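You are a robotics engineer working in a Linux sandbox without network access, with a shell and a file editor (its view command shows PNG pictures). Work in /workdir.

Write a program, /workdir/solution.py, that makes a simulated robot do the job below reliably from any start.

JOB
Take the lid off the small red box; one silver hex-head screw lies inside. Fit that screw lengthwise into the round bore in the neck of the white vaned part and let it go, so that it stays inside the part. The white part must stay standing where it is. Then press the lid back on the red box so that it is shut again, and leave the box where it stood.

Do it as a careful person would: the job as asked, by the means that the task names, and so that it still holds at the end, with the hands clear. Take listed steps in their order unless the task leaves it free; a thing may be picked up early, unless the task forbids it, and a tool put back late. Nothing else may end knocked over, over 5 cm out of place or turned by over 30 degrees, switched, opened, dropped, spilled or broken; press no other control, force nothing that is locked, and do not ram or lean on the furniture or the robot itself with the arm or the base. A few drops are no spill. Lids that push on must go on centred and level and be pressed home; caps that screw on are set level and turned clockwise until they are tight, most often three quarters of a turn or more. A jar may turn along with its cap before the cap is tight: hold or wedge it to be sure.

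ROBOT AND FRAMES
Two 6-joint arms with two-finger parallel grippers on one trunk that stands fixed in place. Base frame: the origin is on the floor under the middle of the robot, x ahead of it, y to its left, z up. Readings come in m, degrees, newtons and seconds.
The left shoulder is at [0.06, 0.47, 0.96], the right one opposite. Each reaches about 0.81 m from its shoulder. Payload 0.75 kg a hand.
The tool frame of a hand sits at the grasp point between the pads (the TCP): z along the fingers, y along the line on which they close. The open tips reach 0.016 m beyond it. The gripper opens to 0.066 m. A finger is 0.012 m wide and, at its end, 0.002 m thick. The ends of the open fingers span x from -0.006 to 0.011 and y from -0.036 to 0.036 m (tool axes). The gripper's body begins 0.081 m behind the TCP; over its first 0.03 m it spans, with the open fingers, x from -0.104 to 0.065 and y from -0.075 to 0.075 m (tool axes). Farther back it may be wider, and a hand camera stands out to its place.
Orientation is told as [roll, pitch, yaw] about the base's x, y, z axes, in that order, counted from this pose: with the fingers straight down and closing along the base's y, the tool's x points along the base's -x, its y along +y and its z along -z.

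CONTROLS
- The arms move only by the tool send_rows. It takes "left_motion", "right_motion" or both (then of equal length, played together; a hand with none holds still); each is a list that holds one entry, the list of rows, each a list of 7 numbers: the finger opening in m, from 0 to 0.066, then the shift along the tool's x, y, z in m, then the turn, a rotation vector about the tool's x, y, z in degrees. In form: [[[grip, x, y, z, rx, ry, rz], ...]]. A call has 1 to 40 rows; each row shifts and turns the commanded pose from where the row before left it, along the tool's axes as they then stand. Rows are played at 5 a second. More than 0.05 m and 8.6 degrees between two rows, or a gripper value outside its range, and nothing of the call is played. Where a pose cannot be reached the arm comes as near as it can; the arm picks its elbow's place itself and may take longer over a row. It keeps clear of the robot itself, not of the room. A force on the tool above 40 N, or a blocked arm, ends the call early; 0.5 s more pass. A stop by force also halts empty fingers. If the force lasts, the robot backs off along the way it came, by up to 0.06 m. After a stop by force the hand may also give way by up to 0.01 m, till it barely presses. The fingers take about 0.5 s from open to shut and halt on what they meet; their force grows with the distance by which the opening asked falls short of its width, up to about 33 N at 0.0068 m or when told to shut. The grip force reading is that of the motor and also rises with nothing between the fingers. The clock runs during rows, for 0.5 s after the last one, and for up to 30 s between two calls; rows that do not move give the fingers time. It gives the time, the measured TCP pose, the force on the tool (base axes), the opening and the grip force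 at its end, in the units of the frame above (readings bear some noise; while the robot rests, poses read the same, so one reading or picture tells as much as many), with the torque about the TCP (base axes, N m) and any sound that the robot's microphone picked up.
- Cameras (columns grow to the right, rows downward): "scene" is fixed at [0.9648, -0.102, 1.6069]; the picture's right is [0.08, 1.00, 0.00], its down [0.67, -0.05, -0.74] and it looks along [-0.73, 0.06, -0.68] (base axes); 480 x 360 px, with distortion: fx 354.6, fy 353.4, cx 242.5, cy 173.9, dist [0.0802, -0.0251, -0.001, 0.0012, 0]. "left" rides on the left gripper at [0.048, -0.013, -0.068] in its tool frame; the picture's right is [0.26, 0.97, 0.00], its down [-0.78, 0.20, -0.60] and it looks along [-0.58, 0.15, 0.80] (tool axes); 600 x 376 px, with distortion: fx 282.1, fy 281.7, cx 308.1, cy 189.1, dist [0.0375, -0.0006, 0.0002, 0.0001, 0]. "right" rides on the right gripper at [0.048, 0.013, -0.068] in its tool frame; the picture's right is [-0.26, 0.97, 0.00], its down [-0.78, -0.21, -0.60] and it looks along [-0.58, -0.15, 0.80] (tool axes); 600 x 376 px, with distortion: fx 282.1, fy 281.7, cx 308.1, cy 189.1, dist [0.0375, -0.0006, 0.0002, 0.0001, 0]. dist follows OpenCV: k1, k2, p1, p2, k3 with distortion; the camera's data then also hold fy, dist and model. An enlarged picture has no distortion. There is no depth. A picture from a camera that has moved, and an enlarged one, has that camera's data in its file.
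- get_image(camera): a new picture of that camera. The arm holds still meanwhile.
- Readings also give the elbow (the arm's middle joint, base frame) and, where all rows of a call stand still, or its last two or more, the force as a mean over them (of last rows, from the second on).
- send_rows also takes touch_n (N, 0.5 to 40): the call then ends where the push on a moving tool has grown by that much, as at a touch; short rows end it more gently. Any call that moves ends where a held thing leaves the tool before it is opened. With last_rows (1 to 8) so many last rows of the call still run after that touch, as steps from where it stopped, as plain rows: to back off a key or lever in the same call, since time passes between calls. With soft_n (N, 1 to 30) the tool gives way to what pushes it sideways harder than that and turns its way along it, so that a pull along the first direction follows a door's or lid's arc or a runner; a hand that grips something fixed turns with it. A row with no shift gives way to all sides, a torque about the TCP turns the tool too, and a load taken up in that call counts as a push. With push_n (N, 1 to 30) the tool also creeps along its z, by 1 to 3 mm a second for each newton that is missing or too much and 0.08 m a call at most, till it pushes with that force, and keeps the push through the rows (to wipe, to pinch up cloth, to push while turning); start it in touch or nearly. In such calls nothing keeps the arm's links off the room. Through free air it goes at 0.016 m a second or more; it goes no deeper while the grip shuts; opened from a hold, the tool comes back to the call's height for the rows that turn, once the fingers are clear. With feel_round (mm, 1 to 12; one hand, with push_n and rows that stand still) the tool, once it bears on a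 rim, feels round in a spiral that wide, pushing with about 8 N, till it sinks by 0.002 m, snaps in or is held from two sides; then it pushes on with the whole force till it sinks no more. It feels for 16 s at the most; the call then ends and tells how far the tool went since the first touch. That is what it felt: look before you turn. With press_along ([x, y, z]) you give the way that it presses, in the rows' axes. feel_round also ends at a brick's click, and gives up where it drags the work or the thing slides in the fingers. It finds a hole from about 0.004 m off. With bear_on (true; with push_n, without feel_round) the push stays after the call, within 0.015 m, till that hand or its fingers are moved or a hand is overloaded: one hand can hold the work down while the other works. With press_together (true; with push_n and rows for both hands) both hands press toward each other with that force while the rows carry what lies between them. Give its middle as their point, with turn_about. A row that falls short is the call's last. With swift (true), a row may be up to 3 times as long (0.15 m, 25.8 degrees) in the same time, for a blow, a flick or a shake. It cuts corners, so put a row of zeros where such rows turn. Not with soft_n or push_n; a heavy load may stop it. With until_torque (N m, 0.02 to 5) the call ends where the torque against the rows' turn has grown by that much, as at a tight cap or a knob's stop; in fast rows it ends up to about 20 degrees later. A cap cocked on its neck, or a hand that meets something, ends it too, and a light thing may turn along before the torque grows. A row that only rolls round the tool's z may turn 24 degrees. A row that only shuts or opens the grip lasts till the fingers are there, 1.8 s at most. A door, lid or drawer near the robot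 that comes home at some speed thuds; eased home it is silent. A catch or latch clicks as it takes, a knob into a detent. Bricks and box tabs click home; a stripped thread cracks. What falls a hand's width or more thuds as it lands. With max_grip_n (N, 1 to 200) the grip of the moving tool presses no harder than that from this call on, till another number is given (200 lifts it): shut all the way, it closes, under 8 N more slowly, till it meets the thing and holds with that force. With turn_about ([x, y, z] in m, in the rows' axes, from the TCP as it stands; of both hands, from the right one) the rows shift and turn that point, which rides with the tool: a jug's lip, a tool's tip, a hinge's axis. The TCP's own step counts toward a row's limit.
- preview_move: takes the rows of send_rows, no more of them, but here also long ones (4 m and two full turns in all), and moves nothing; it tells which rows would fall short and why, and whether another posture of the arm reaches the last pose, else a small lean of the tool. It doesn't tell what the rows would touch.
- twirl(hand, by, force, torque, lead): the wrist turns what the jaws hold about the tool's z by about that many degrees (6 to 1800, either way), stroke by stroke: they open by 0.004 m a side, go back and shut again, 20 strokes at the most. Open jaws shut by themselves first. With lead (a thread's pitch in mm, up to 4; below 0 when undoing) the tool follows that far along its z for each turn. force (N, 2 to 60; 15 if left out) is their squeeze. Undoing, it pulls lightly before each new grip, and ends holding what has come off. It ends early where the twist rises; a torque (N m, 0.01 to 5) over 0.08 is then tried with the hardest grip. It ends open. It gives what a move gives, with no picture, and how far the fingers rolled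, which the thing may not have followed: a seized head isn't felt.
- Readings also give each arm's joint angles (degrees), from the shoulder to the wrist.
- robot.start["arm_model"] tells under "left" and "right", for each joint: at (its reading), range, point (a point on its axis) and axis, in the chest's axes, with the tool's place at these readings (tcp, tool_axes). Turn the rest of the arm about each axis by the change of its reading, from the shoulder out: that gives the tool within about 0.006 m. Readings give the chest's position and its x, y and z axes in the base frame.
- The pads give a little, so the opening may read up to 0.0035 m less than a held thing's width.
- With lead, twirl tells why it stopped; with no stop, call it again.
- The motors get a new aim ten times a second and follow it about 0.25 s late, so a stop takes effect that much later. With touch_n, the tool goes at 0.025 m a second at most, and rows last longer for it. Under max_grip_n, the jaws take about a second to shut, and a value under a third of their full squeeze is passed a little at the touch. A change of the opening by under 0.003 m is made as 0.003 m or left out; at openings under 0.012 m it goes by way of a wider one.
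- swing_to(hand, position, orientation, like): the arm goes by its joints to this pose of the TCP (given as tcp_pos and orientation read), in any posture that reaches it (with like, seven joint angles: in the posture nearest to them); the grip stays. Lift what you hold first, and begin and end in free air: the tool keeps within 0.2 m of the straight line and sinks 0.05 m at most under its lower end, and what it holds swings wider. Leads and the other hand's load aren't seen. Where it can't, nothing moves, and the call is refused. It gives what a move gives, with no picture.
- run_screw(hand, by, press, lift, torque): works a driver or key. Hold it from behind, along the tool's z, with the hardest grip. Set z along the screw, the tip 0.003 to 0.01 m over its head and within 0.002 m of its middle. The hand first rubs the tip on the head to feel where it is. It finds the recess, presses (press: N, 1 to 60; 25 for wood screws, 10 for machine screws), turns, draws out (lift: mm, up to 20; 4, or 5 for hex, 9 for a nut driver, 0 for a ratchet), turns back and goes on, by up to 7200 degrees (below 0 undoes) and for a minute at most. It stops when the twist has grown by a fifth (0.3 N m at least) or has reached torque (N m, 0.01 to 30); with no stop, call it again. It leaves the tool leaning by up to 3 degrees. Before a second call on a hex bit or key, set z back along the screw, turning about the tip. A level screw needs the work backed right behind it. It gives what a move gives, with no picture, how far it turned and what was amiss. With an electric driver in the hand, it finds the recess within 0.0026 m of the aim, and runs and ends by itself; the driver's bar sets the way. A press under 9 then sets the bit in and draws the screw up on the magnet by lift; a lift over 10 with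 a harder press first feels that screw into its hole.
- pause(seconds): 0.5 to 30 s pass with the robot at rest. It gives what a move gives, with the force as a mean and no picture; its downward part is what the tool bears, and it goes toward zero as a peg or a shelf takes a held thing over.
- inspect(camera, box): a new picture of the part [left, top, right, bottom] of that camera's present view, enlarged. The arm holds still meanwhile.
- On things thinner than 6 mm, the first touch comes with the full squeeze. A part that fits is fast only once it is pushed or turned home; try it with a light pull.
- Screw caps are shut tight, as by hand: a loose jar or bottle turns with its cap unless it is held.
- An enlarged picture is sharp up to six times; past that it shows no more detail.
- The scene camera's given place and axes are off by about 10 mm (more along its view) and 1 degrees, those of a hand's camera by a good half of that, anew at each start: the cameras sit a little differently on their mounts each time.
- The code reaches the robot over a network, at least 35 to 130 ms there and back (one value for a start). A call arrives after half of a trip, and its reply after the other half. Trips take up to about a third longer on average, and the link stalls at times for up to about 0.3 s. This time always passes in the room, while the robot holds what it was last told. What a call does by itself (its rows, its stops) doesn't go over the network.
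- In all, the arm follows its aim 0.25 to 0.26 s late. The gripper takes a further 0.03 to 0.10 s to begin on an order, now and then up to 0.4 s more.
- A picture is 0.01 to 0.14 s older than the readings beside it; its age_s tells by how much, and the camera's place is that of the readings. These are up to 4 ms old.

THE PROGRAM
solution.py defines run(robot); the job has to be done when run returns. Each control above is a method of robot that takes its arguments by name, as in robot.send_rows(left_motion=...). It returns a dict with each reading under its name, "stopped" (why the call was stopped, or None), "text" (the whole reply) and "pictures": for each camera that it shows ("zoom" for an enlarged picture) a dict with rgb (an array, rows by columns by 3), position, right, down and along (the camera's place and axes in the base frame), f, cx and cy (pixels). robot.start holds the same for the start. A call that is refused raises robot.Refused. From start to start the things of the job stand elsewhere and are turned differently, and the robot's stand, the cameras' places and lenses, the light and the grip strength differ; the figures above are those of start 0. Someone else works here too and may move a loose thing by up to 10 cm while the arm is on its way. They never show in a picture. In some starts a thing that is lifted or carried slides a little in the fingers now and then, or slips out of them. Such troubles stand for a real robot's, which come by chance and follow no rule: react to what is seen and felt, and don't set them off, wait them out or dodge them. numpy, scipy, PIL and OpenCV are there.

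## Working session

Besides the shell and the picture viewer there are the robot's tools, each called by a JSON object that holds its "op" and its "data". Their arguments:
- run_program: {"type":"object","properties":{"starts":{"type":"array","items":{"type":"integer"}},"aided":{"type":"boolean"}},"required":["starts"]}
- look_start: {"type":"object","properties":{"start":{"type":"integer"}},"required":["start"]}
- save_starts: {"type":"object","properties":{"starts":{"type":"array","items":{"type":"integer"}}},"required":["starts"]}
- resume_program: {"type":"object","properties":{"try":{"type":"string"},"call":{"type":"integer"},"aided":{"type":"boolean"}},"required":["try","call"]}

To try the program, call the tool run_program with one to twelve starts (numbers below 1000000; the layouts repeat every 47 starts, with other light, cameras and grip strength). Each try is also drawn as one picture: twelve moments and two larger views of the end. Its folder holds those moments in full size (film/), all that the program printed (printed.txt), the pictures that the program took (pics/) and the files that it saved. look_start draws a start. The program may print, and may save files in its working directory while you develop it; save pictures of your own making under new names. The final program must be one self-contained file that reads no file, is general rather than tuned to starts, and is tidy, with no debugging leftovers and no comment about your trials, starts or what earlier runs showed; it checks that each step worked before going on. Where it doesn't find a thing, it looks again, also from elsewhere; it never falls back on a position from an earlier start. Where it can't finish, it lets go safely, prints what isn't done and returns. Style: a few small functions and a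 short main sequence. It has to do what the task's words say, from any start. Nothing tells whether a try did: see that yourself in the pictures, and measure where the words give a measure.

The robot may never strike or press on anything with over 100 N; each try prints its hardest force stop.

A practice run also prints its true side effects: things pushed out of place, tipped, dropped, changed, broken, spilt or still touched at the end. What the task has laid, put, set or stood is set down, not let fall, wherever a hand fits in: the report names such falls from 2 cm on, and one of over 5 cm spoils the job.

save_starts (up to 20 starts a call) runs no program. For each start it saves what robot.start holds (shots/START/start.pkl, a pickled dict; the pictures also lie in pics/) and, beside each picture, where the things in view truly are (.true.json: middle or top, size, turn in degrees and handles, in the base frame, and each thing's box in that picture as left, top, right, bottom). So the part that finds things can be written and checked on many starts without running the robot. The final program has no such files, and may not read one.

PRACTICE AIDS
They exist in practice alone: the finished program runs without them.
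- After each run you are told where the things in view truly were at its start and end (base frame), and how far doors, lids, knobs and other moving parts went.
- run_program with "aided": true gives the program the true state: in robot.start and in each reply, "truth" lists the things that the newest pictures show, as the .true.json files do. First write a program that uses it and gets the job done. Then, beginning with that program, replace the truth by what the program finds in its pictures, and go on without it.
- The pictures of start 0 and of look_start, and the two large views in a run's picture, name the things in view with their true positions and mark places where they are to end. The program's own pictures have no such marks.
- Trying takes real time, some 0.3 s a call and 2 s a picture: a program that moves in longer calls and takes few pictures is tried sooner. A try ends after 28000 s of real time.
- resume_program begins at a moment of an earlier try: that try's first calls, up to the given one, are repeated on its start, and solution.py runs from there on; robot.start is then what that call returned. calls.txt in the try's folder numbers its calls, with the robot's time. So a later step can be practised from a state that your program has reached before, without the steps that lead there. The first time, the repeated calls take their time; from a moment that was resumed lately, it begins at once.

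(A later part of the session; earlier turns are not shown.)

{"op": "run_program", "data": {"starts": [23,5,24,42,4,0], "aided": true}}

```text
start 23: the program ran to its end; ended at 442 s after 203 calls; force stops 0; side effects: none; picture: runs/114_start23/film.png
truly, at the start (base frame, m): parts box middle [0.448, -0.05, 0.802], turned -90.0 degrees; calibration master middle [0.475, 0.225, 0.86], turned 25.0 degrees; parts box lid middle [0.448, -0.05, 0.835], turned -90.0 degrees; wing nut middle [0.388, 0.3, 0.79], turned -90.0 degrees
truly, at the end (base frame, m): parts box middle [0.448, -0.049, 0.802], turned -90.0 degrees; calibration master middle [0.475, 0.225, 0.86], turned 25.0 degrees; wing nut middle [0.388, 0.3, 0.79], turned -90.0 degrees
0 y-89 t0) S(403.0 -12.0 793.0 y-91 t1) W(475.0 225.0 860.0 y25 t0)
134    mouth [481.7 225.9 939.3] 0.61 0.55
136    mouth [479.3 226.  940. ] 0.6 0.5
140   over bore B(401.0 -29.0 802.0 y-85 t0) L(517.0 -122.0 790.0 y-89 t0) S(476.0 224.0 975.0 y-15 t81) W(475.0 225.0 860.0 y25 t0)
142   in bore 0.0084 [-0.6  0.2 -3.8] B(401.0 -29.0 802.0 y-85 t0) L(517.0 -122.0 790.0 y-89 t0) S(475.0 224.0 942.0 y-16 t81) W(475.0 225.0 860.0 y25 t0)
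144   released 0.0263 B(401.0 -29.0 802.0 y-85 t0) L(517.0 -122.0 790.0 y-89 t0) S(471.0 226.0 834.0 y161 t94) W(475.0 225.0 860.0 y25 t0)
145   released 0.0 B(401.0 -29.0 802.0 y-85 t0) L(517.0 -122.0 790.0 y-89 t0) S(471.0 226.0 834.0 y161 t94) W(475.0 225.0 860.0 y25 t0)
155    mouth [480.6 225.8 939.1] 0.73 0.5
155    clutter [15, 0, 0, 0]
155 done fit_screw B(401.0 -29.0 802.0 y-85 t0) L~(517.0 -122.0 790.0 y-89 t0) S(471.0 226.0 834.0 y161 t94) W(475.0 225.0 860.0 y25 t0)
156 shutting right 0
158   located box right [-2.1  1.1] 0.6 [-0.  -0.   0.   0.7  0.   0. ] ('off', array([4.8, 0.1]))
160   located lid right [1.2 1. ] 0.3 [-0.  -0.1  0.   0.4  0.1  0. ] ('off', array([ 4., -2.]))
167   gripped lid 0.049 B(401.0 -29.0 802.0 y-85 t0) L(517.0 -120.0 790.0 y-89 t0) S~(471.0 226.0 834.0 y161 t94) W(475.0 225.0 860.0 y25 t0)
168     route right 2
170 held lid [-1.2  0.1 -3.2] [-0.1  0.2 -0.2] [0.1 0.1 0.2]
173   landed [1.  2.1 1.7] B(401.0 -29.0 802.0 y-85 t0) L(402.0 -26.0 839.0 y-85 t0) S~(471.0
   TEXT 175 heard: snap
175   pressed 14 [ 0.9  1.6 -2. ] B(401.0 -26.0 802.0 y-85 t0) L(401.0 -26.0 835.0 y-85 t0) S~(471.0
178 done put_lid_on B(403.0 -25.0 802.0 y-85 t0) L(403.0 -25.0 835.0 y-86 t0) S~(471.0 226.0 834.0 y161 t94) W(475.0 225.0 860.0 y25 t0)
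181   located box right [2.  3.3] -0.5 [-0.  -0.1 -0.   0.5  0.1 -0. ] ('off', array([ 4.8, -0.6]))
182 carry right [ 44.9 -26. ] -4
184   located box right [-0.2 -0.1] 0.0 [-0.  -0.2 -0.   0.6  0.2  0. ] ('off', array([ 4.5, -0.7]))
190   gripped lid 0.049 B(402.0 -23.0 806.0 y-85 t0) L(402.0 -23.0 839.0 y-86 t0) S~(471.0 226.0 834.0 y161 t94) W(475.0 225.0 860.0 y25 t0)
200   located box right [0.3 1.2] 0.1 [-0.  -0.1  0.   0.5  0.2  0. ] ('off', array([ 5. , -1.4]))
200 done put_box_back B(448.0 -49.0 802.0 y-90 t0) L(448.0 -49.0 835.0 y-90 t0) S~(471.0 226.0 834.0 y161 t94) W(475.0 225.0 860.0 y25 t0)
203 done clear_hands B(448.0 -49.0 802.0 y-90 t0) L~(448.0 -49.0 835.0 y-90 t0) S~(471.0 226.0 834.0 y161 t94) W(475.0 225.0 860.0 y25 t0)
cpu 44 sim 441.6 calls 203

start 5: the program ran to its end; ended at 450 s after 268 calls; force stops 0; side effects: none; picture: runs/114_start5/film.png
truly, at the start (base frame, m): parts box middle [0.43, 0.116, 0.802], turned -90.0 degrees; calibration master middle [0.376, 0.307, 0.86], turned 61.0 degrees; data plug middle [0.6, 0.326, 1.226], turned -120.0 degrees; trigger plug middle [0.609, 0.331, 1.268], turned -120.0 degrees; camera box data socket middle [0.629, 0.309, 1.226], slid to -0.0 (shut 0.0, open 0.0); camera box trigger socket middle [0.637, 0.315, 1.268], slid to 0.0 (shut 0.0, open 0.0); wing nut middle [0.37, 0.466, 0.79], turned -90.0 degrees; parts box lid middle [0.43, 0.116, 0.835], turned -90.0 degrees; scanner box middle [0.755, 0.342, 1.23], turned -120.0 degrees; black scanner lead middle [0.712, 0.547, 0.937]; batch card middle [0.6, -0.67, 0.891], turned -85.0 degrees
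truly, at the end (base frame, m): parts box middle [0.43, 0.124, 0.802], turned -90.0 degrees; calibration master middle [0.376, 0.307, 0.86], turned 61.0 degrees; green data cable middle [0.604, 0.391, 1.241]; wing nut middle [0.37, 0.466, 0.79], turned -90.0 degrees; grey trigger cable middle [0.604, 0.382, 1.27]; trigger plug middle [0.609, 0.331, 1.268], turned -120.0 degrees; camera box data socket middle [0.629, 0.309, 1.226], slid to -0.0 (shut 0.0, open 0.0); camera box trigger socket middle [0.637, 0.315, 1.268], slid to 0.0 (shut 0.0, open 0.0); parts box lid middle [0.43, 0.124, 0.835], turned -90.0 degrees
truly, parts that move: camera box data socket slides from 0 (shut) to 0 (open) mm: -0 at the start, -0 to -0 on the way, -0 at the end; camera box trigger socket slides from 0 (shut) to 0 (open) mm: 0 at the start, 0 to 0 on the way, 0 at the end
0 860.0 y61 t0)
148   in bore 0.0085 [ 0.1  0.3 -2.3] B(437.0 123.0 802.0 y-91 t0) L(344.0 -36.0 790.0 y-89 t0) S(379.0 309.0 938.0 y14 t96) W(376.0 307.0 860.0 y61 t0)
   TEXT 150 heard: thud
150   released 0.0265 B(437.0 123.0 802.0 y-91 t0) L(344.0 -36.0 790.0 y-89 t0) S(376.0 306.0 834.0 y-37 t94) W(376.0 307.0 860.0 y61 t0)
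151   released 0.0 B(437.0 123.0 802.0 y-91 t0) L(344.0 -36.0 790.0 y-89 t0) S(376.0 306.0 834.0 y-37 t94) W(376.0 307.0 860.0 y61 t0)
155    mouth [376.2 315.1 939. ] 0.47 0.56
155    clutter [13, 0, 0, 0]
155 done fit_screw B(437.0 123.0 802.0 y-91 t0) L(344.0 -36.0 790.0 y-89 t0) S(376.0 306.0 834.0 y-37 t94) W(376.0 307.0 860.0 y61 t0)
156 shutting left 0
158    mouth [376.  314.7 937.7] 0.26 0.64
158     route left 2
172   located box left [-5.7  4.3] -0.9 [-0.   0.1  0.1 -0.   0.2  0. ] ('off', array([ 5.8, 10.3]))
174   located lid left [ 1.3 -1.3] 0.3 [ 0.  -0.   0.  -0.   0.1 -0. ] ('off', array([11.8,  6.5]))
181   gripped lid 0.0488 B(437.0 123.0 802.0 y-91 t0) L(344.0 -38.0 794.0 y-90 t0) S~(376.0 306.0 834.0 y-37 t94) W(376.0 307.0 860.0 y61 t0)
182     route left 2
184 held lid [-1.   0.1 -1.7] [0.3 0.6 0.1] [0.1 0.1 0.3]
187   landed [ 0.6  0.9 -0.5] B(438.0 124.0 802.0 y-91 t0) L(437.0 124.0 837.0 y-92 t1) S~(376.0
   TEXT 189 heard: snap
189   pressed 14 [-0.3  2.2 -2.3] B(436.0 126.0 802.0 y-91 t0) L(436.0 126.0 835.0 y-91 t0) S~(376.0
192 done put_lid_on B(436.0 126.0 802.0 y-91 t0) L(436.0 126.0 835.0 y-91 t0) S~(376.0 306.0 834.0 y-37 t94) W(376.0 307.0 860.0 y61 t0)
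192     route left 3
193     route left 2
209   located box left [-0.1  1.8] -0.1 [ 0.  -0.1 -0.  -0.   0.1 -0. ] ('off', array([6.7, 9.1]))
209     route left 2
220 carry left [-5.2 -9.4] 1
222    mouth [376.2 315.  937.1] 0.27 0.74
222     route left 2
238   located box left [ 0.  -0.1] -0.0 [-0.  -0.1 -0.   0.   0.1  0. ] ('off', array([6.7, 9. ]))
244   gripped lid 0.0488 B(436.0 127.0 803.0 y-91 t0) L(436.0 127.0 836.0 y-91 t0) S~(376.0 306.0 834.0 y-37 t94) W(376.0 307.0 860.0 y61 t0)
250     route left 3
255     route left 2
265   located box left [-0.3  7.3] -0.2 [ 0.1 -0.1 -0.  -0.1  0.1 -0. ] ('off', array([7.2, 9. ]))
265 done put_box_back B(430.0 124.0 802.0 y-90 t0) L(430.0 124.0 835.0 y-90 t0) S~(376.0 306.0 834.0 y-37 t94) W(376.0 307.0 860.0 y61 t0)
266     route left 2
268 done clear_hands B(430.0 124.0 802.0 y-90 t0) L(430.0 124.0 835.0 y-90 t0) S~(376.0 306.0 834.0 y-37 t94) W(376.0 307.0 860.0 y61 t0)
cpu 18 sim 449.8 calls 268

start 24: the program ran to its end; ended at 561 s after 247 calls; force stops 0; side effects: none; picture: runs/114_start24/film.png
truly, at the start (base frame, m): parts box middle [0.43, -0.004, 0.802], turned -90.0 degrees; calibration master middle [0.42, 0.24, 0.86], turned -23.0 degrees; data plug middle [0.6, 0.276, 1.226], turned -120.0 degrees; parts box lid middle [0.43, -0.004, 0.835], turned -90.0 degrees; camera box data socket middle [0.629, 0.259, 1.226], slid to -0.0 (shut 0.0, open 0.0); trigger plug middle [0.609, 0.281, 1.268], turned -120.0 degrees; green data cable middle [0.604, 0.341, 1.241]; grey trigger cable middle [0.604, 0.332, 1.27]; wing nut middle [0.37, 0.346, 0.79], turned -90.0 degrees; camera box trigger socket middle [0.637, 0.265, 1.268], slid to 0.0 (shut 0.0, open 0.0); swirler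 casting middle [0.61, -0.135, 0.86], turned 170.0 degrees; swirler casting middle [0.62, 0.005, 0.86], turned -170.0 degrees
truly, at the end (base frame, m): parts box middle [0.44, -0.006, 0.802], turned -91.0 degrees; calibration master middle [0.42, 0.24, 0.86], turned -23.0 degrees; green data cable middle [0.604, 0.341, 1.241]; data plug middle [0.6, 0.276, 1.226], turned -120.0 degrees; grey trigger cable middle [0.604, 0.332, 1.27]; trigger plug middle [0.609, 0.281, 1.268], turned -120.0 degrees; camera box data socket middle [0.629, 0.259, 1.226], slid to -0.0 (shut 0.0, open 0.0); camera box trigger socket middle [0.637, 0.265, 1.268], slid to 0.0 (shut 0.0, open 0.0)
truly, parts that move: camera box data socket slides from 0 (shut) to 0 (open) mm: -0 at the start, -0 to -0 on the way, -0 at the end; camera box trigger socket slides from 0 (shut) to 0 (open) mm: 0 at the start, 0 to 0 on the way, 0 at the end
 [418.1 243.4 938.3] 0.54 0.33
176 done fit_screw B(438.0 0.0 802.0 y-90 t0) L(578.0 119.0 790.0 y-90 t0) S(419.0 237.0 834.0 y-144 t94) W(420.0 240.0 860.0 y-23 t0)
177 shutting left 12
177     route left 2
185   located box left [ 2.9 -0.7] 0.3 [ 0.   0.2 -0.1 -0.5 -0.5  0. ] ('off', array([2.6, 1.7]))
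187    mouth [417.8 244.7 935.3] 0.19 0.68
put_lid_on: the left hand has no clear way
187      B(438.0 0.0 802.0 y-90 t0) L(578.0 119.0 790.0 y-90 t0) S~(419.0 237.0 834.0 y-144 t94) W(420.0 240.0 860.0 y-23 t0)
190 done clear_hands B(438.0 0.0 802.0 y-90 t0) L~(578.0 119.0 790.0 y-90 t0) S~(419.0 237.0 834.0 y-144 t94) W(420.0 240.0 860.0 y-23 t0)
190 shutting left 12
190     route left 2
192   located box left [-0.4  0.2] -0.1 [-0.   0.1 -0.1 -0.4 -0.4  0. ] ('off', array([2.2, 2. ]))
194    mouth [417.9 245.1 935.7] 0.19 0.75
put_lid_on: the left hand has no clear way
194      B(438.0 0.0 802.0 y-90 t0) L(578.0 119.0 790.0 y-90 t0) S~(419.0 237.0 834.0 y-144 t94) W(420.0 240.0 860.0 y-23 t0)
197 done clear_hands B(438.0 0.0 802.0 y-90 t0) L~(578.0 119.0 790.0 y-90 t0) S~(419.0 237.0 834.0 y-144 t94) W(420.0 240.0 860.0 y-23 t0)
197 shutting left 12
197     route left 2
203   located box left [-0.   0.5] 0.0 [ 0.   0.1 -0.1 -0.5 -0.4  0. ] ('off', array([2.2, 2.5]))
205    mouth [417.9 244.9 935.4] 0.2 0.72
205     route left 3
223   located lid left [ 5.7 -3.8] 0.0 [-0.  -0.2 -0.2 -0.3 -0.2 -0. ] ('off', array([1.7, 3.1]))
230   gripped lid 0.0488 B(438.0 0.0 802.0 y-90 t0) L(578.0 118.0 795.0 y-90 t0) S~(419.0 237.0 834.0 y-144 t94) W(420.0 240.0 860.0 y-23 t0)
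231     route left 2
233 held lid [-0.7  0.1 -1. ] [-0.   0.1  0.3] [0.1 0.1 0.2]
236   landed [ 0.8 -1.3 -1.7] B(438.0 -1.0 802.0 y-90 t0) L(439.0 -1.0 836.0 y-90 t0) S~(419.0 2
   TEXT 238 heard: snap
238   pressed 14 [ 0.6 -1.3 -2.7] B(438.0 -1.0 802.0 y-90 t0) L(438.0 -1.0 835.0 y-90 t0) S~(419.0 2
241 done put_lid_on B(440.0 -6.0 802.0 y-91 t0) L(440.0 -6.0 835.0 y-92 t0) S~(419.0 237.0 834.0 y-144 t94) W(420.0 240.0 860.0 y-23 t0)
241     route left 2
242     route left 2
244   located box left [ 2.  -5.1] -1.5 [-0.  -0.1 -0.1 -0.4 -0.1 -0. ] ('off', array([2.1, 3.4]))
244 done put_box_back B(440.0 -6.0 802.0 y-91 t0) L(440.0 -6.0 835.0 y-92 t0) S~(419.0 237.0 834.0 y-144 t94) W(420.0 240.0 860.0 y-23 t0)
245     route left 2
247 done clear_hands B(440.0 -6.0 802.0 y-91 t0) L~(440.0 -6.0 835.0 y-92 t0) S~(419.0 237.0 834.0 y-144 t94) W(420.0 240.0 860.0 y-23 t0)
cpu 54 sim 561.0 calls 247

start 42: the program ran to its end; ended at 697 s after 394 calls; force stops 0; side effects: none; picture: runs/114_start42/film.png
truly, at the start (base frame, m): parts box middle [0.43, -0.223, 0.802], turned -90.0 degrees; calibration master middle [0.438, -0.062, 0.86], turned -13.0 degrees; green data cable middle [0.604, 0.341, 1.241]; grey trigger cable middle [0.604, 0.332, 1.27]; data plug middle [0.6, 0.276, 1.226], turned -120.0 degrees; trigger plug middle [0.609, 0.281, 1.268], turned -120.0 degrees; camera box data socket middle [0.629, 0.259, 1.226], slid to -0.0 (shut 0.0, open 0.0); spray can button middle [0.605, 0.665, 0.927], slid to -0.0 (shut 0.0, open 0.004); camera box trigger socket middle [0.637, 0.265, 1.268], slid to 0.0 (shut 0.0, open 0.0); parts box lid middle [0.43, -0.223, 0.835], turned -90.0 degrees; black scanner lead middle [0.712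, 0.497, 0.937]; matting spray can middle [0.605, 0.665, 0.848], turned -90.0 degrees; scanner box middle [0.755, 0.292, 1.23], turned -120.0 degrees
truly, at the end (base frame, m): parts box middle [0.426, -0.222, 0.802], turned -92.0 degrees; calibration master middle [0.438, -0.062, 0.86], turned -13.0 degrees; green data cable middle [0.604, 0.341, 1.241]; parts box lid middle [0.426, -0.222, 0.835], turned 89.0 degrees; data plug middle [0.6, 0.276, 1.226], turned -120.0 degrees; grey trigger cable middle [0.604, 0.332, 1.27]; trigger plug middle [0.609, 0.281, 1.268], turned -120.0 degrees; camera box data socket middle [0.629, 0.259, 1.226], slid to -0.0 (shut 0.0, open 0.0); camera box trigger socket middle [0.637, 0.265, 1.268], slid to 0.0 (shut 0.0, open 0.0); wing nut middle [0.37, 0.127, 0.79], turned -90.0 degrees
truly, parts that move: camera box data socket slides from 0 (shut) to 0 (open) mm: -0 at the start, -0 to -0 on the way, -0 at the end; spray can button slides from 0 (shut) to 4 (open) mm: -0 at the start, -0 to -0 on the way, -0 at the end; camera box trigger socket slides from 0 (shut) to 0 (open) mm: 0 at the start, 0 to 0 on the way, 0 at the end
 0.1 -2.9] [-0.1 -0.1  0.1] [0.1 0.2 0.3]
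283   landed [ 0.6  1.2 -2.3] B(408.0 -226.0 803.0 y-68 t0) L(412.0 -224.0 835.0 y112 t0) S~(436
286   pressed 14 [ 0.1  1.  -2.9] B(408.0 -226.0 802.0 y-68 t0) L(411.0 -224.0 835.0 y112 t0) S~(436
301    rim [ 7.9 -1.7] 1.0 [ 3.5 -4.2  1.3] [-1.2  0.1  0.5] 123 [0.2 0.3 0.4] ('true', array([5.8, 0.9]), 180.0, 0)
304   landed [ 0.3  1.7 -2.6] B(409.0 -225.0 802.0 y-68 t0) L(405.0 -223.0 835.0 y111 t0) S~(436
307   pressed 14 [-0.   1.5 -2.9] B(409.0 -225.0 802.0 y-68 t0) L(405.0 -223.0 835.0 y111 t0) S~(436
312    rim [1.5 2.4] 0.4 [-0.7 -1.8  0.8] [-1.3  1.3 -1. ] 93 [0.1 0.3 0.3] ('true', array([-1.7,  3.9]), 179.0, 0)
316   landed [ 1.2  0.9 -1. ] B(409.0 -225.0 802.0 y-68 t0) L(407.0 -224.0 836.0 y111 t0) S~(436
319   pressed 14 [ 0.2  0.2 -2. ] B(408.0 -225.0 802.0 y-68 t0) L(405.0 -225.0 836.0 y111 t0) S~(436
322    rim [-0.2 -2.2] -1.6 [-1.8 -1.4  1.7] [-0.1  0.1  1.1] 77 [0.1 0.3 0.5] ('true', array([-2.8,  1.1]), 179.0, 0)
326   landed [ 0.5  1.2 -2.5] B(409.0 -224.0 802.0 y-68 t0) L(406.0 -220.0 835.0 y112 t0) S~(436
329   pressed 14 [-0.2  0.7 -3. ] B(408.0 -224.0 802.0 y-68 t0) L(405.0 -221.0 835.0 y112 t0) S~(436
338    rim [-0.5  4.1] -1.7 [-2.2  0.9  0.8] [-0.   2.2 -0.7] 98 [0.1 0.3 0.5] ('true', array([-0.3,  4.5]), 180.0, 0)
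342   landed [ 1.   1.4 -1.1] B(409.0 -222.0 802.0 y-67 t0) L(409.0 -221.0 837.0 y114 t1) S~(436
   TEXT 345 heard: snap
345   pressed 14 [-0.2  0.6 -2.5] B(408.0 -222.0 802.0 y-67 t0) L(408.0 -222.0 835.0 y114 t0) S~(436
348 done put_lid_on B(408.0 -222.0 802.0 y-67 t0) L(408.0 -222.0 835.0 y114 t0) S~(436.0 -64.0 834.0 y-78 t94) W(438.0 -62.0 860.0 y-13 t0)
355   located box right [-0.8  0.1] -0.1 [-0.   0.  -0.  -0.4 -0.1 -0. ] ('off', array([-0.6, -3.2]))
356 carry right [19.5 -1.7] -24
358    mouth [437.5 -63.7 940. ] 0.46 0.74
370   located box right [-1.5 -0.9] -0.0 [-0.   0.   0.  -0.3  0.1  0. ] ('off', array([-2.1, -4.1]))
377   gripped lid 0.049 B(406.0 -223.0 803.0 y-67 t0) L(406.0 -223.0 835.0 y114 t0) S~(436.0 -64.0 834.0 y-78 t94) W(438.0 -62.0 860.0 y-13 t0)
391   located box right [-0.8  3.8] -1.1 [-0.   0.1 -0.   0.1 -0.2 -0. ] ('off', array([ 0.1, -1.1]))
391 done put_box_back B(426.0 -222.0 802.0 y-92 t0) L(426.0 -222.0 835.0 y89 t0) S~(436.0 -64.0 834.0 y-78 t94) W(438.0 -62.0 860.0 y-13 t0)
394 done clear_hands B(426.0 -222.0 802.0 y-92 t0) L(426.0 -222.0 835.0 y89 t0) S~(436.0 -64.0 834.0 y-78 t94) W(438.0 -62.0 860.0 y-13 t0)
cpu 31 sim 696.7 calls 394

start 4: the program ran to its end; ended at 433 s after 194 calls; force stops 0; side effects: none; picture: runs/114_start4/film.png
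truly, at the start (base frame, m): parts box middle [0.43, -0.064, 0.802], turned -90.0 degrees; calibration master middle [0.486, 0.24, 0.86], turned 27.0 degrees; parts box lid middle [0.43, -0.064, 0.835], turned -90.0 degrees; wing nut middle [0.37, 0.286, 0.79], turned -90.0 degrees; data plug middle [0.6, 0.326, 1.226], turned -120.0 degrees; swirler casting middle [0.61, -0.085, 0.86], turned 170.0 degrees; green data cable middle [0.604, 0.391, 1.241]
truly, at the end (base frame, m): parts box middle [0.43, -0.063, 0.802], turned -90.0 degrees; calibration master middle [0.486, 0.24, 0.86], turned 28.0 degrees; data plug middle [0.6, 0.326, 1.226], turned -120.0 degrees; green data cable middle [0.604, 0.391, 1.241]; wing nut middle [0.37, 0.286, 0.79], turned -90.0 degrees; parts box lid middle [0.43, -0.063, 0.835], turned -90.0 degrees
) S(414.0 -29.0 792.0 y-92 t61) W(486.0 240.0 860.0 y27 t0)
125    mouth [485.5 243.9 937.6] 0.67 0.55
127    mouth [484.8 244.7 938.9] 0.49 0.48
131   over bore B(405.0 -39.0 802.0 y-87 t0) L(401.0 -190.0 790.0 y-89 t0) S(490.0 242.0 975.0 y13 t90) W(486.0 240.0 860.0 y27 t0)
133   in bore 0.0083 [-0.1  0.4 -0.4] B(405.0 -39.0 802.0 y-87 t0) L(401.0 -190.0 790.0 y-89 t0) S(491.0 242.0 945.0 y13 t90) W(486.0 240.0 860.0 y27 t0)
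135   released 0.0263 B(405.0 -39.0 802.0 y-87 t0) L(401.0 -190.0 790.0 y-89 t0) S(486.0 244.0 834.0 y122 t94) W(486.0 240.0 860.0 y28 t0)
136   released 0.0 B(405.0 -39.0 802.0 y-87 t0) L(401.0 -190.0 790.0 y-89 t0) S(486.0 244.0 834.0 y122 t94) W(486.0 240.0 860.0 y28 t0)
146    mouth [485.7 244.6 938.6] 0.48 0.46
146    clutter [66, 5, 0, 0]
146 done fit_screw B(405.0 -39.0 802.0 y-87 t0) L(401.0 -190.0 790.0 y-89 t0) S(486.0 244.0 834.0 y122 t94) W(486.0 240.0 860.0 y28 t0)
147 shutting right 0
149   located box right [-3.   2.3] -0.1 [-0.1  0.   0.1  0.2  0.1  0. ] ('off', array([-2.4,  3.2]))
151   located lid right [0.5 5.9] 0.5 [-0.  -0.3 -0.   0.   0.4  0. ] ('off', array([-0.5,  1.5]))
158   gripped lid 0.049 B(405.0 -39.0 802.0 y-87 t0) L(401.0 -191.0 790.0 y-89 t0) S~(486.0 244.0 834.0 y122 t94) W(486.0 240.0 860.0 y28 t0)
159     route right 2
161 held lid [-2.   0.3 -6.2] [-0.4  3.5  0.1] [0.1 0.1 0.2]
164   landed [ 1.   0.5 -1.7] B(405.0 -38.0 802.0 y-87 t0) L(405.0 -38.0 836.0 y-87 t1) S~(486.0
   TEXT 165 heard: snap
165   pressed 14 [ 0.9  0.4 -2.4] B(405.0 -38.0 802.0 y-87 t0) L(405.0 -38.0 835.0 y-87 t0) S~(486.0
168 done put_lid_on B(406.0 -37.0 802.0 y-87 t0) L(406.0 -37.0 835.0 y-87 t0) S~(486.0 244.0 834.0 y122 t94) W(486.0 240.0 860.0 y28 t0)
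171   located box right [1.2 2.6] 0.1 [-0.  -0.1 -0.   0.2  0.   0. ] ('off', array([-2.2,  3.8]))
172 carry right [ 25.2 -26.1] -4
174   located box right [-0.   0.2] -0.0 [-0.  -0.1 -0.1  0.2  0.   0. ] ('off', array([-2.2,  4. ]))
181   gripped lid 0.049 B(406.0 -35.0 803.0 y-87 t0) L(406.0 -35.0 836.0 y-87 t0) S~(486.0 244.0 834.0 y122 t94) W(486.0 240.0 860.0 y28 t0)
191   located box right [0.  1.1] -0.3 [-0.  -0.1 -0.1  0.2  0.   0. ] ('off', array([-1. ,  4.8]))
191 done put_box_back B(430.0 -63.0 802.0 y-90 t0) L(430.0 -63.0 835.0 y-90 t0) S~(486.0 244.0 834.0 y122 t94) W(486.0 240.0 860.0 y28 t0)
194 done clear_hands B(430.0 -63.0 802.0 y-90 t0) L(430.0 -63.0 835.0 y-90 t0) S~(486.0 244.0 834.0 y122 t94) W(486.0 240.0 860.0 y28 t0)
cpu 32 sim 432.8 calls 194

start 0: the program ran to its end; ended at 456 s after 256 calls; force stops 0; side effects: none; picture: runs/114_start0/film.png
truly, at the start (base frame, m): parts box middle [0.43, 0.073, 0.802], turned -90.0 degrees; calibration master middle [0.367, 0.327, 0.86], turned 79.0 degrees; parts box lid middle [0.43, 0.073, 0.835], turned -90.0 degrees; wing nut middle [0.37, 0.423, 0.79], turned -90.0 degrees
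truly, at the end (base frame, m): parts box middle [0.43, 0.077, 0.802], turned -90.0 degrees; calibration master middle [0.367, 0.327, 0.86], turned 79.0 degrees; wing nut middle [0.37, 0.423, 0.79], turned -90.0 degrees; parts box lid middle [0.43, 0.077, 0.835], turned -91.0 degrees
y-121 t0) S(369.0 328.0 985.0 y27 t82) W(367.0 327.0 860.0 y79 t0)
159   in bore 0.0083 [-0.3 -0.1 -0.4] B(428.0 85.0 802.0 y-91 t0) L(510.0 221.0 790.0 y-121 t0) S(368.0 327.0 943.0 y26 t82) W(367.0 327.0 860.0 y79 t0)
161   released 0.0263 B(428.0 85.0 802.0 y-91 t0) L(510.0 221.0 790.0 y-121 t0) S(367.0 326.0 834.0 y162 t94) W(367.0 327.0 860.0 y79 t0)
162   released 0.0 B(428.0 85.0 802.0 y-91 t0) L(510.0 221.0 790.0 y-121 t0) S(367.0 326.0 834.0 y162 t94) W(367.0 327.0 860.0 y79 t0)
170    mouth [365.1 327.7 942. ] 0.64 0.49
170    clutter [8, 1, 0, 0]
170 done fit_screw B(428.0 85.0 802.0 y-91 t0) L(510.0 221.0 790.0 y-121 t0) S~(367.0 326.0 834.0 y162 t94) W(367.0 327.0 860.0 y79 t0)
175 shutting left 0
175     route left 2
181   located box left [-7. -1.] -1.0 [-0.1  0.2  0.1  0.4  0.   0. ] ('off', array([-5.4, -0.8]))
183    mouth [364.5 326.3 938.5] 0.26 0.69
183     route left 3
201   located lid left [-1.3 -4. ] -0.3 [-0.1  0.2  0.1  0.4  0.1 -0. ] ('off', array([-4.2, -2.2]))
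208   gripped lid 0.0488 B(428.0 85.0 802.0 y-91 t0) L(512.0 219.0 790.0 y-120 t0) S~(367.0 326.0 834.0 y162 t94) W(367.0 327.0 860.0 y79 t0)
209     route left 2
211 held lid [ 3.1  0.1 -0.2] [0.1 0.  0.2] [0.1 0.1 0.2]
214   landed [ 0.2  1.2 -0.9] B(427.0 86.0 802.0 y-91 t0) L(427.0 86.0 836.0 y-92 t0) S~(367.0 3
   TEXT 215 heard: snap
215   pressed 14 [-1.2  2.8 -2. ] B(426.0 87.0 802.0 y-91 t0) L(426.0 87.0 835.0 y-92 t0) S~(367.0 3
218 done put_lid_on B(425.0 89.0 802.0 y-92 t0) L(425.0 89.0 835.0 y-92 t0) S~(367.0 326.0 834.0 y162 t94) W(367.0 327.0 860.0 y79 t0)
218     route left 2
219     route left 2
225   located box left [-3.3  3.1] -0.3 [-0.   0.1  0.1  0.5  0.1  0. ] ('off', array([-5.7, -1.7]))
225     route left 3
230 carry left [  3.9 -15.3] 2
230     route left 2
236   located box left [0.1 0.1] -0.0 [ 0.   0.1  0.1  0.5  0.  -0. ] ('off', array([-5.6, -1.6]))
243   gripped lid 0.0488 B(424.0 90.0 803.0 y-92 t0) L(424.0 90.0 835.0 y-92 t0) S~(367.0 326.0 834.0 y162 t94) W(367.0 327.0 860.0 y79 t0)
250     route left 2
251     route left 2
253   located box left [1.2 3.5] -0.6 [ 0.   0.1  0.1  0.3  0.  -0. ] ('off', array([-5.7, -1.6]))
253 done put_box_back B(430.0 77.0 802.0 y-90 t0) L(430.0 77.0 835.0 y-91 t0) S~(367.0 326.0 834.0 y162 t94) W(367.0 327.0 860.0 y79 t0)
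254     route left 2
256 done clear_hands B(430.0 77.0 802.0 y-90 t0) L(430.0 77.0 835.0 y-91 t0) S~(367.0 326.0 834.0 y162 t94) W(367.0 327.0 860.0 y79 t0)
cpu 15 sim 455.8 calls 256
```

```bash
cd /workdir && wc -l dev/src/* && cat dev/build.sh && cat dev/src/a_base.py
```

```text
  352 dev/src/a_base.py
  287 dev/src/b_see.py
  233 dev/src/c_room.py
  183 dev/src/d_plan.py
  161 dev/src/e_look.py
  341 dev/src/f_job.py
 1557 total
cd /workdir
if [ "$1" = final ]; then cat dev/src/[a-s]_*.py | grep -v '# dbg$' > solution.py; else cat dev/src/[a-s]_*.py dev/debug.py $2 > solution.py; fi
python3 -c "import ast;ast.parse(open('solution.py').read())"; wc -l solution.py
"""Open the red box, drop its screw into the bore of the white part, and shut the box again."""
import re
from functools import cache, partial
from itertools import chain, islice, product

import cv2
import numpy as np
from numpy.linalg import inv, norm
from scipy.ndimage import distance_transform_edt, map_coordinates
from scipy.optimize import least_squares
from scipy.spatial import cKDTree
from scipy.spatial.transform import Rotation

TABLE = 0.78                          # height of the bench; all lengths in m
BOX = np.array([0.0375, 0.055, 0.045])    # half width, half length, height
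LID = np.array([0.0393, 0.0568, 0.0035])
HANDLE = np.array([0.005, 0.025, 0.020])
FLOOR, WALL = 0.004, 0.003            # thickness of the box's floor and walls
SCREW, HEAD = 0.058, 0.017            # the screw's length, and its head across the flats
PART_TOP, NECK, BORE = TABLE + 0.16, 0.029, 0.0215
OPEN, NARROW, PINCH = 0.066, 0.026, 0.02    # openings of the fingers
TIP = np.array([0.003, 0.0, 0.016])   # middle of the fingertips in the tool frame
X, Y, Z = np.eye(3)
DOWN = np.diag([-1.0, 1.0, -1.0])     # the tool's axes with the fingers straight down
STIFFNESS = np.degrees([2.9, 4.3, 4.5, 1.05, 0.95, 1.0])    # of the joints, in N m/rad


class Trouble(Exception):
    """A step did not work out; it may be tried again."""


# ---------------------------------------------------------------- geometry

def frame(rotation=np.eye(3), position=(0, 0, 0)):
    pose = np.eye(4)
    pose[:3, :3], pose[:3, 3] = rotation, position
    return pose


def turn(axis, degrees):
    return cv2.Rodrigues(np.radians(degrees) * np.asarray(axis, float))[0]


def spin(rotation):
    return Rotation.from_matrix(rotation).as_rotvec()


def shifted(pose, by):
    return frame(pose[:3, :3], pose[:3, 3] + by)


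def apply(pose, points):
    return np.asarray(points) @ pose[:3, :3].T + pose[:3, 3]


def standing(x, y, yaw=0.0, z=TABLE):
    return frame(turn(Z, yaw), (x, y, z))


def yaw_of(pose):
    return np.degrees(np.arctan2(pose[1, 0], pose[0, 0]))


def lean_of(pose):
    return np.degrees(np.arccos(-pose[2, 2]))


def levelled(pose):
    return standing(*pose[:2, 3], yaw_of(pose))


def aligned(pose, like):
    """The pose of a box or lid, given the half turn that brings it nearest to another pose."""
    return pose @ frame(turn(Z, 180 * round(yaw_of(inv(pose) @ like) / 180)))


def backed(pose, by):
    return shifted(pose, -by * pose[:3, 2])


def distance(a, b):
    return norm(a[:3, 3] - b[:3, 3])


def pointing(azimuth, lean, roll=0.0):
    """Tool axes with the fingers leaning out of the vertical toward an azimuth."""
    return turn(Z, azimuth) @ turn(Y, -lean) @ DOWN @ turn(Z, roll)


def tip_at(rotation, point):
    return frame(rotation, point - rotation @ TIP)


def between(a, b, share):
    w = spin(a[:3, :3].T @ b[:3, :3])
    return frame(a[:3, :3] @ cv2.Rodrigues(w * share)[0], a[:3, 3] + share * (b[:3, 3] - a[:3, 3]))


def steps(a, b, length, degrees):
    angle = np.degrees(norm(spin(a[:3, :3].T @ b[:3, :3])))
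    n = int(max(distance(a, b) / length, angle / degrees)) + 1
    return [between(a, b, (i + 1) / n) for i in range(n)]


def joint_steps(a, b, length):
    return list(np.linspace(a, b, int(np.abs(b - a).sum() / length) + 2)[1:])


# ---------------------------------------------------------------- the arms

class Hand:
    """One arm. q is what its motors read; pose is where the tool truly is, once calibrated."""

    def __init__(self, name, start, call):
        self.name, self.call = name, call
        model, joints = start["arm_model"][name], [0, 1, 3, 4, 5, 6]
        chest = frame(np.transpose(start["chest axes"]), start["chest position"])
        self.points = apply(chest, np.array(model["point"])[joints])
        axes = np.array(model["axis"])[joints] @ chest[:3, :3].T
        self.axes = axes / norm(axes, axis=1, keepdims=True)
        self.twists = np.zeros((6, 4, 4))
        self.twists[:, :3, :3] = np.cross(np.eye(3), self.axes[:, None])
        self.twists[:, :3, 3] = np.cross(self.points, self.axes)
        self.rest = np.radians(model["at"])[joints]
        self.limits = np.radians(model["range"])[joints]
        self.tool = chest @ frame(Rotation.from_matrix(np.transpose(model["tool_axes"])).as_matrix(), model["tcp"])
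        self.side = np.sign(self.points[1, 1])
        self.error = self.usual_error = np.zeros(6)
        self.thing, self.hold = None, frame()    # what the fingers hold, and its pose in the tool frame
        self.read(start)
        self.aim, self.grip = self.fk(self.q), OPEN
        self.mount = inv(self.aim) @ camera_pose(start["pictures"][name])
        self.camera = self.mount

    def links(self, q):
        a = (q - self.rest)[:, None, None]
        links = np.eye(4) + np.sin(a) * self.twists + (1 - np.cos(a)) * (self.twists @ self.twists)
        for i in range(1, 6):
            links[i] = links[i - 1] @ links[i]
        return links

    def fk(self, q):
        return self.links(q)[5] @ self.tool

    def pivots(self, q):
        links = self.links(q)
        rotate = lambda v: np.einsum("nij,nj->ni", links[:, :3, :3], v)
        return rotate(self.points) + links[:, :3, 3], rotate(self.axes)

    def jacobian(self, q, point):
        points, axes = self.pivots(q)
        return np.vstack([np.cross(axes, point - points).T, axes.T])

    def ik(self, goal, q):
        for _ in range(40):
            pose = self.fk(q)
            miss = np.r_[goal[:3, 3] - pose[:3, 3], spin(goal[:3, :3] @ pose[:3, :3].T)]
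            if norm(miss) < 1e-5:
                break
            J = self.jacobian(q, pose[:3, 3])
            step = np.linalg.solve(J.T @ J + 1e-5 * np.eye(6), J.T @ miss)
            q = q + step * min(1, 0.4 / np.abs(step).max())
        return q

    def lags(self, q):
        """How far each joint rests from its command under the hand's weight, and trails it by friction."""
        load = self.jacobian(q, apply(self.fk(q), -0.13 * Z))[2]
        return (np.radians([0, 0.27, -0.38, 0, 0, 0] + [0, 3.6, 0, 6, 2.8, 0] * load),
                np.radians([0.21, 0.17, 0.54, 0.18, 0.3, 0.25] + [0, 2.26, 0, 3.2, 0, 0] * np.abs(load)))

    def reaches(self, goal, stretch=0.592):
        return 0.25 < norm(goal[:3, 3] - 0.2 * goal[:3, 2] - self.points[1]) < stretch

    def azimuth(self, point):
        return np.degrees(np.arctan2(point[1] - self.points[1, 1], point[0] - self.points[1, 0]))

    def posture(self, goal):
        """True joint angles for a pose, elbow up and forearm little rolled; None if there are none."""
        if not self.reaches(goal):
            return None
        base = np.radians(self.azimuth(goal[:3, 3] - 0.2 * goal[:3, 2])) * self.axes[0, 2]
        for bend, roll in product((1.0, -0.5), (0, 2, -2)):
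            q = self.ik(goal, np.array([base, 0.4, 1.4, 0, bend, roll]))
            if np.cos(q[3]) < 0:
                q[3:] = q[3] + np.pi, -q[4], q[5] + np.pi
            q = (q + np.pi) % (2 * np.pi) - np.pi
            if np.abs(self.fk(q) - goal).max() < 1e-3 and q[2] > 0.3:
                return q if np.all((self.limits - (q - self.usual_error)[:, None]) * [-1, 1] > 0.1) else None
        return None

    def read(self, reply):
        value = lambda key: reply[f"{self.name}_{key}"]
        rotation = Rotation.from_euler("xyz", value("orientation"), degrees=True).as_matrix() @ DOWN
        self.q = self.ik(frame(rotation, value("tcp_pos")), np.radians(np.delete(value("joint angles"), 2)))
        self.width = value("width")
        if self.width < 0.003:
            self.thing = None

    @property
    def angles(self):
        return self.q + self.error

    @property
    def pose(self):
        return self.fk(self.angles)

    @property
    def load(self):
        return apply(self.hold, POINTS[self.thing])

    @property
    def command(self):
        return self.ik(self.aim, self.q)

    def settle(self, q):
        """Let the robot itself swing to these joint readings, so that the commanded pose is known again."""
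        self.aim = self.fk(q)
        orientation = Rotation.from_matrix(self.aim[:3, :3] @ DOWN).as_euler("xyz", degrees=True)
        self.call("swing_to", hand=self.name, position=self.aim[:3, 3].tolist(), orientation=orientation.tolist(),
                  like=np.insert(np.degrees(q), 2, 0).tolist())

    def play(self, path, **options):
        """Lead the commanded pose along a path of joint angles."""
        rows = []
        for q in path:
            for pose in steps(self.aim, self.fk(q), 0.045, 8):
                step, self.aim = inv(self.aim) @ pose, pose
                rows.append([self.grip, *step[:3, 3].tolist(), *np.degrees(spin(step[:3, :3])).tolist()])
        for first in range(0, len(rows), 40):
            reply = self.call("send_rows", **{f"{self.name}_motion": [rows[first:first + 40]]}, **options)
            if reply["stopped"]:
                self.aim = self.fk(self.q)
                raise Trouble(reply["stopped"])
            if "out of reach" in reply["text"]:
                self.settle(self.q)
                raise Trouble(f"the {self.name} arm fell short of its way")

    def move(self, goal, step=0.02, trim=0):
        """Go straight to a pose, leading each joint by its lag; then trim what is left, so many times."""
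        q, lag, path = self.q, self.command - self.q, []
        for pose in steps(self.pose, goal, step, 250 * step):
            last, q = q, self.ik(pose, q + self.error) - self.error
            sag, friction = self.lags(q)
            lag = lag + np.clip(np.abs(q - last) / 7e-4, 0, 1) * (sag + friction * np.sign(q - last) - lag)
            path.append(q + lag)
        self.play(path)
        for _ in range(trim):
            if distance(self.pose, goal) < 0.0007:
                break
            miss, lag = q - self.q, self.command - self.q
            lead = np.where(miss > 0, np.maximum(lag, sag + 0.7 * friction), np.minimum(lag, sag - 0.7 * friction))
            self.play([np.where(np.abs(miss) > 5e-4, q + lead, self.q + lag)])

    def swing(self, postures):
        """Go by the joints through a close row of postures."""
        path, last = [], self.q
        for q in np.array(postures) - self.error:
            sag, friction = self.lags(q)
            path.append(q + sag + friction * np.sign(q - last))
            last = q
        self.play(path)

    def pushing(self, force, point):
        """How far the command must lead the joints for the hand to exert this force at a point."""
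        bend = self.jacobian(self.angles, point)[:3].T @ force / STIFFNESS
        sag, friction = self.lags(self.q)
        return bend + sag + friction * np.clip(bend / 0.005, -1, 1)

    def relax(self):
        self.play([self.q + self.lags(self.q)[0]])

    def jaws(self, width):
        if width != self.grip:
            self.grip = width
            self.play([self.command])

    def look(self):
        return View(self.call("get_image", camera=self.name)["pictures"][self.name], self)


# ---------------------------------------------------------------- pictures

def camera_pose(picture):
    axes = np.transpose([picture["right"], picture["down"], picture["along"]])
    return frame(Rotation.from_matrix(axes).as_matrix(), picture["position"])


class View:
    """A hand camera's picture, freed of distortion, with the joint angles at which it was taken."""

    def __init__(self, picture, hand):
        f = picture["f"]
        self.K = np.array([[f, 0, picture["cx"]], [0, picture.get("fy", f), picture["cy"]], [0, 0, 1]])
        self.size = np.array(picture["rgb"].shape[1::-1])
        maps = cv2.initUndistortRectifyMap(self.K, np.array(picture.get("dist", [0.0] * 5)), None, self.K,
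                                           self.size.tolist(), cv2.CV_32FC1)
        self.rgb = cv2.remap(picture["rgb"].astype(np.float32), *maps, cv2.INTER_LINEAR, borderMode=cv2.BORDER_REPLICATE)
        self.grey = cv2.GaussianBlur(self.rgb[..., 1], (0, 0), 0.7)
        self.valid = (np.min(maps, 0) > 2) & (maps[0] < self.size[0] - 3) & (maps[1] < self.size[1] - 3)
        self.hand, self.width = hand, hand.width
        self.q = hand.ik(camera_pose(picture) @ inv(hand.mount), hand.q)

    @property
    def pose(self):
        return self.hand.fk(self.q + self.hand.error) @ self.hand.camera

    def project(self, points, pose=None):
        p = apply(inv(self.pose if pose is None else pose), points) @ self.K.T
        return p[..., :2] / np.maximum(p[..., 2:], 0.005)

    def onto(self, pixels, z):
        """Where the rays of these pixels meet the level plane at height z."""
        pose = self.pose
        rays = np.c_[pixels, np.ones(len(pixels))] @ (pose[:3, :3] @ inv(self.K)).T
        return pose[:3, 3] + rays * (z - pose[2, 3]) / np.minimum(rays[:, 2:], -1e-3)

    def covered(self, points, margin=2):
        """Mask of what a convex body, given by its points, covers of the picture."""
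        mask, points = np.zeros(self.valid.shape, np.uint8), points[apply(inv(self.pose), points)[:, 2] > 0.015]
        if len(points) > 2:
            cv2.fillConvexPoly(mask, cv2.convexHull(self.project(points).astype(np.int32)), 1)
        return cv2.dilate(mask, np.ones((2 * margin + 1,) * 2)) > 0

    def clear(self, bodies=()):
        """Mask of the pixels that are hidden neither by this hand's fingers nor by the given bodies."""
        tool = self.pose @ inv(self.hand.camera)
        fingers = [self.covered(apply(tool, finger_points(self.width, [side]))) for side in (1, -1)]
        return self.valid & ~np.any(fingers + [self.covered(body, 6) for body in bodies], 0)


def sample(image, pixels, order=1):
    return map_coordinates(image.astype(np.float32), [pixels[..., 1], pixels[..., 0]], order=order)


def normals_of(tangents):
    return tangents[..., ::-1] * [1, -1] / (norm(tangents, axis=-1, keepdims=True) + 1e-9)


def fit_edges(grey, usable, contour, x, spread):
    """Adjust x till a contour lies on dark-to-bright edges; gives x and the share of it that does."""
    first = x
    for reach in (5, 3, 2):
        pixels, normals = contour(x)
        probes = pixels[:, None] + normals[:, None] * np.arange(-reach, reach + 0.1, 0.25)[:, None]
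        rise = sample(grey, probes + 0.7 * normals[:, None]) - sample(grey, probes - 0.7 * normals[:, None])
        found = probes[np.arange(len(pixels)), rise.argmax(1)]
        good = (rise.max(1) > 4) & (sample(usable, probes, 0).min(1) > 0)
        misses = lambda y: ((contour(y)[0] - found) * normals).sum(1)[good]
        x = least_squares(lambda y: np.r_[misses(y), 0.5 * (y - first) / spread], x,
                          loss="cauchy", f_scale=0.5, x_scale=spread, max_nfev=15).x
    return x, (np.abs(misses(x)) < 0.8).sum() / len(pixels)
```

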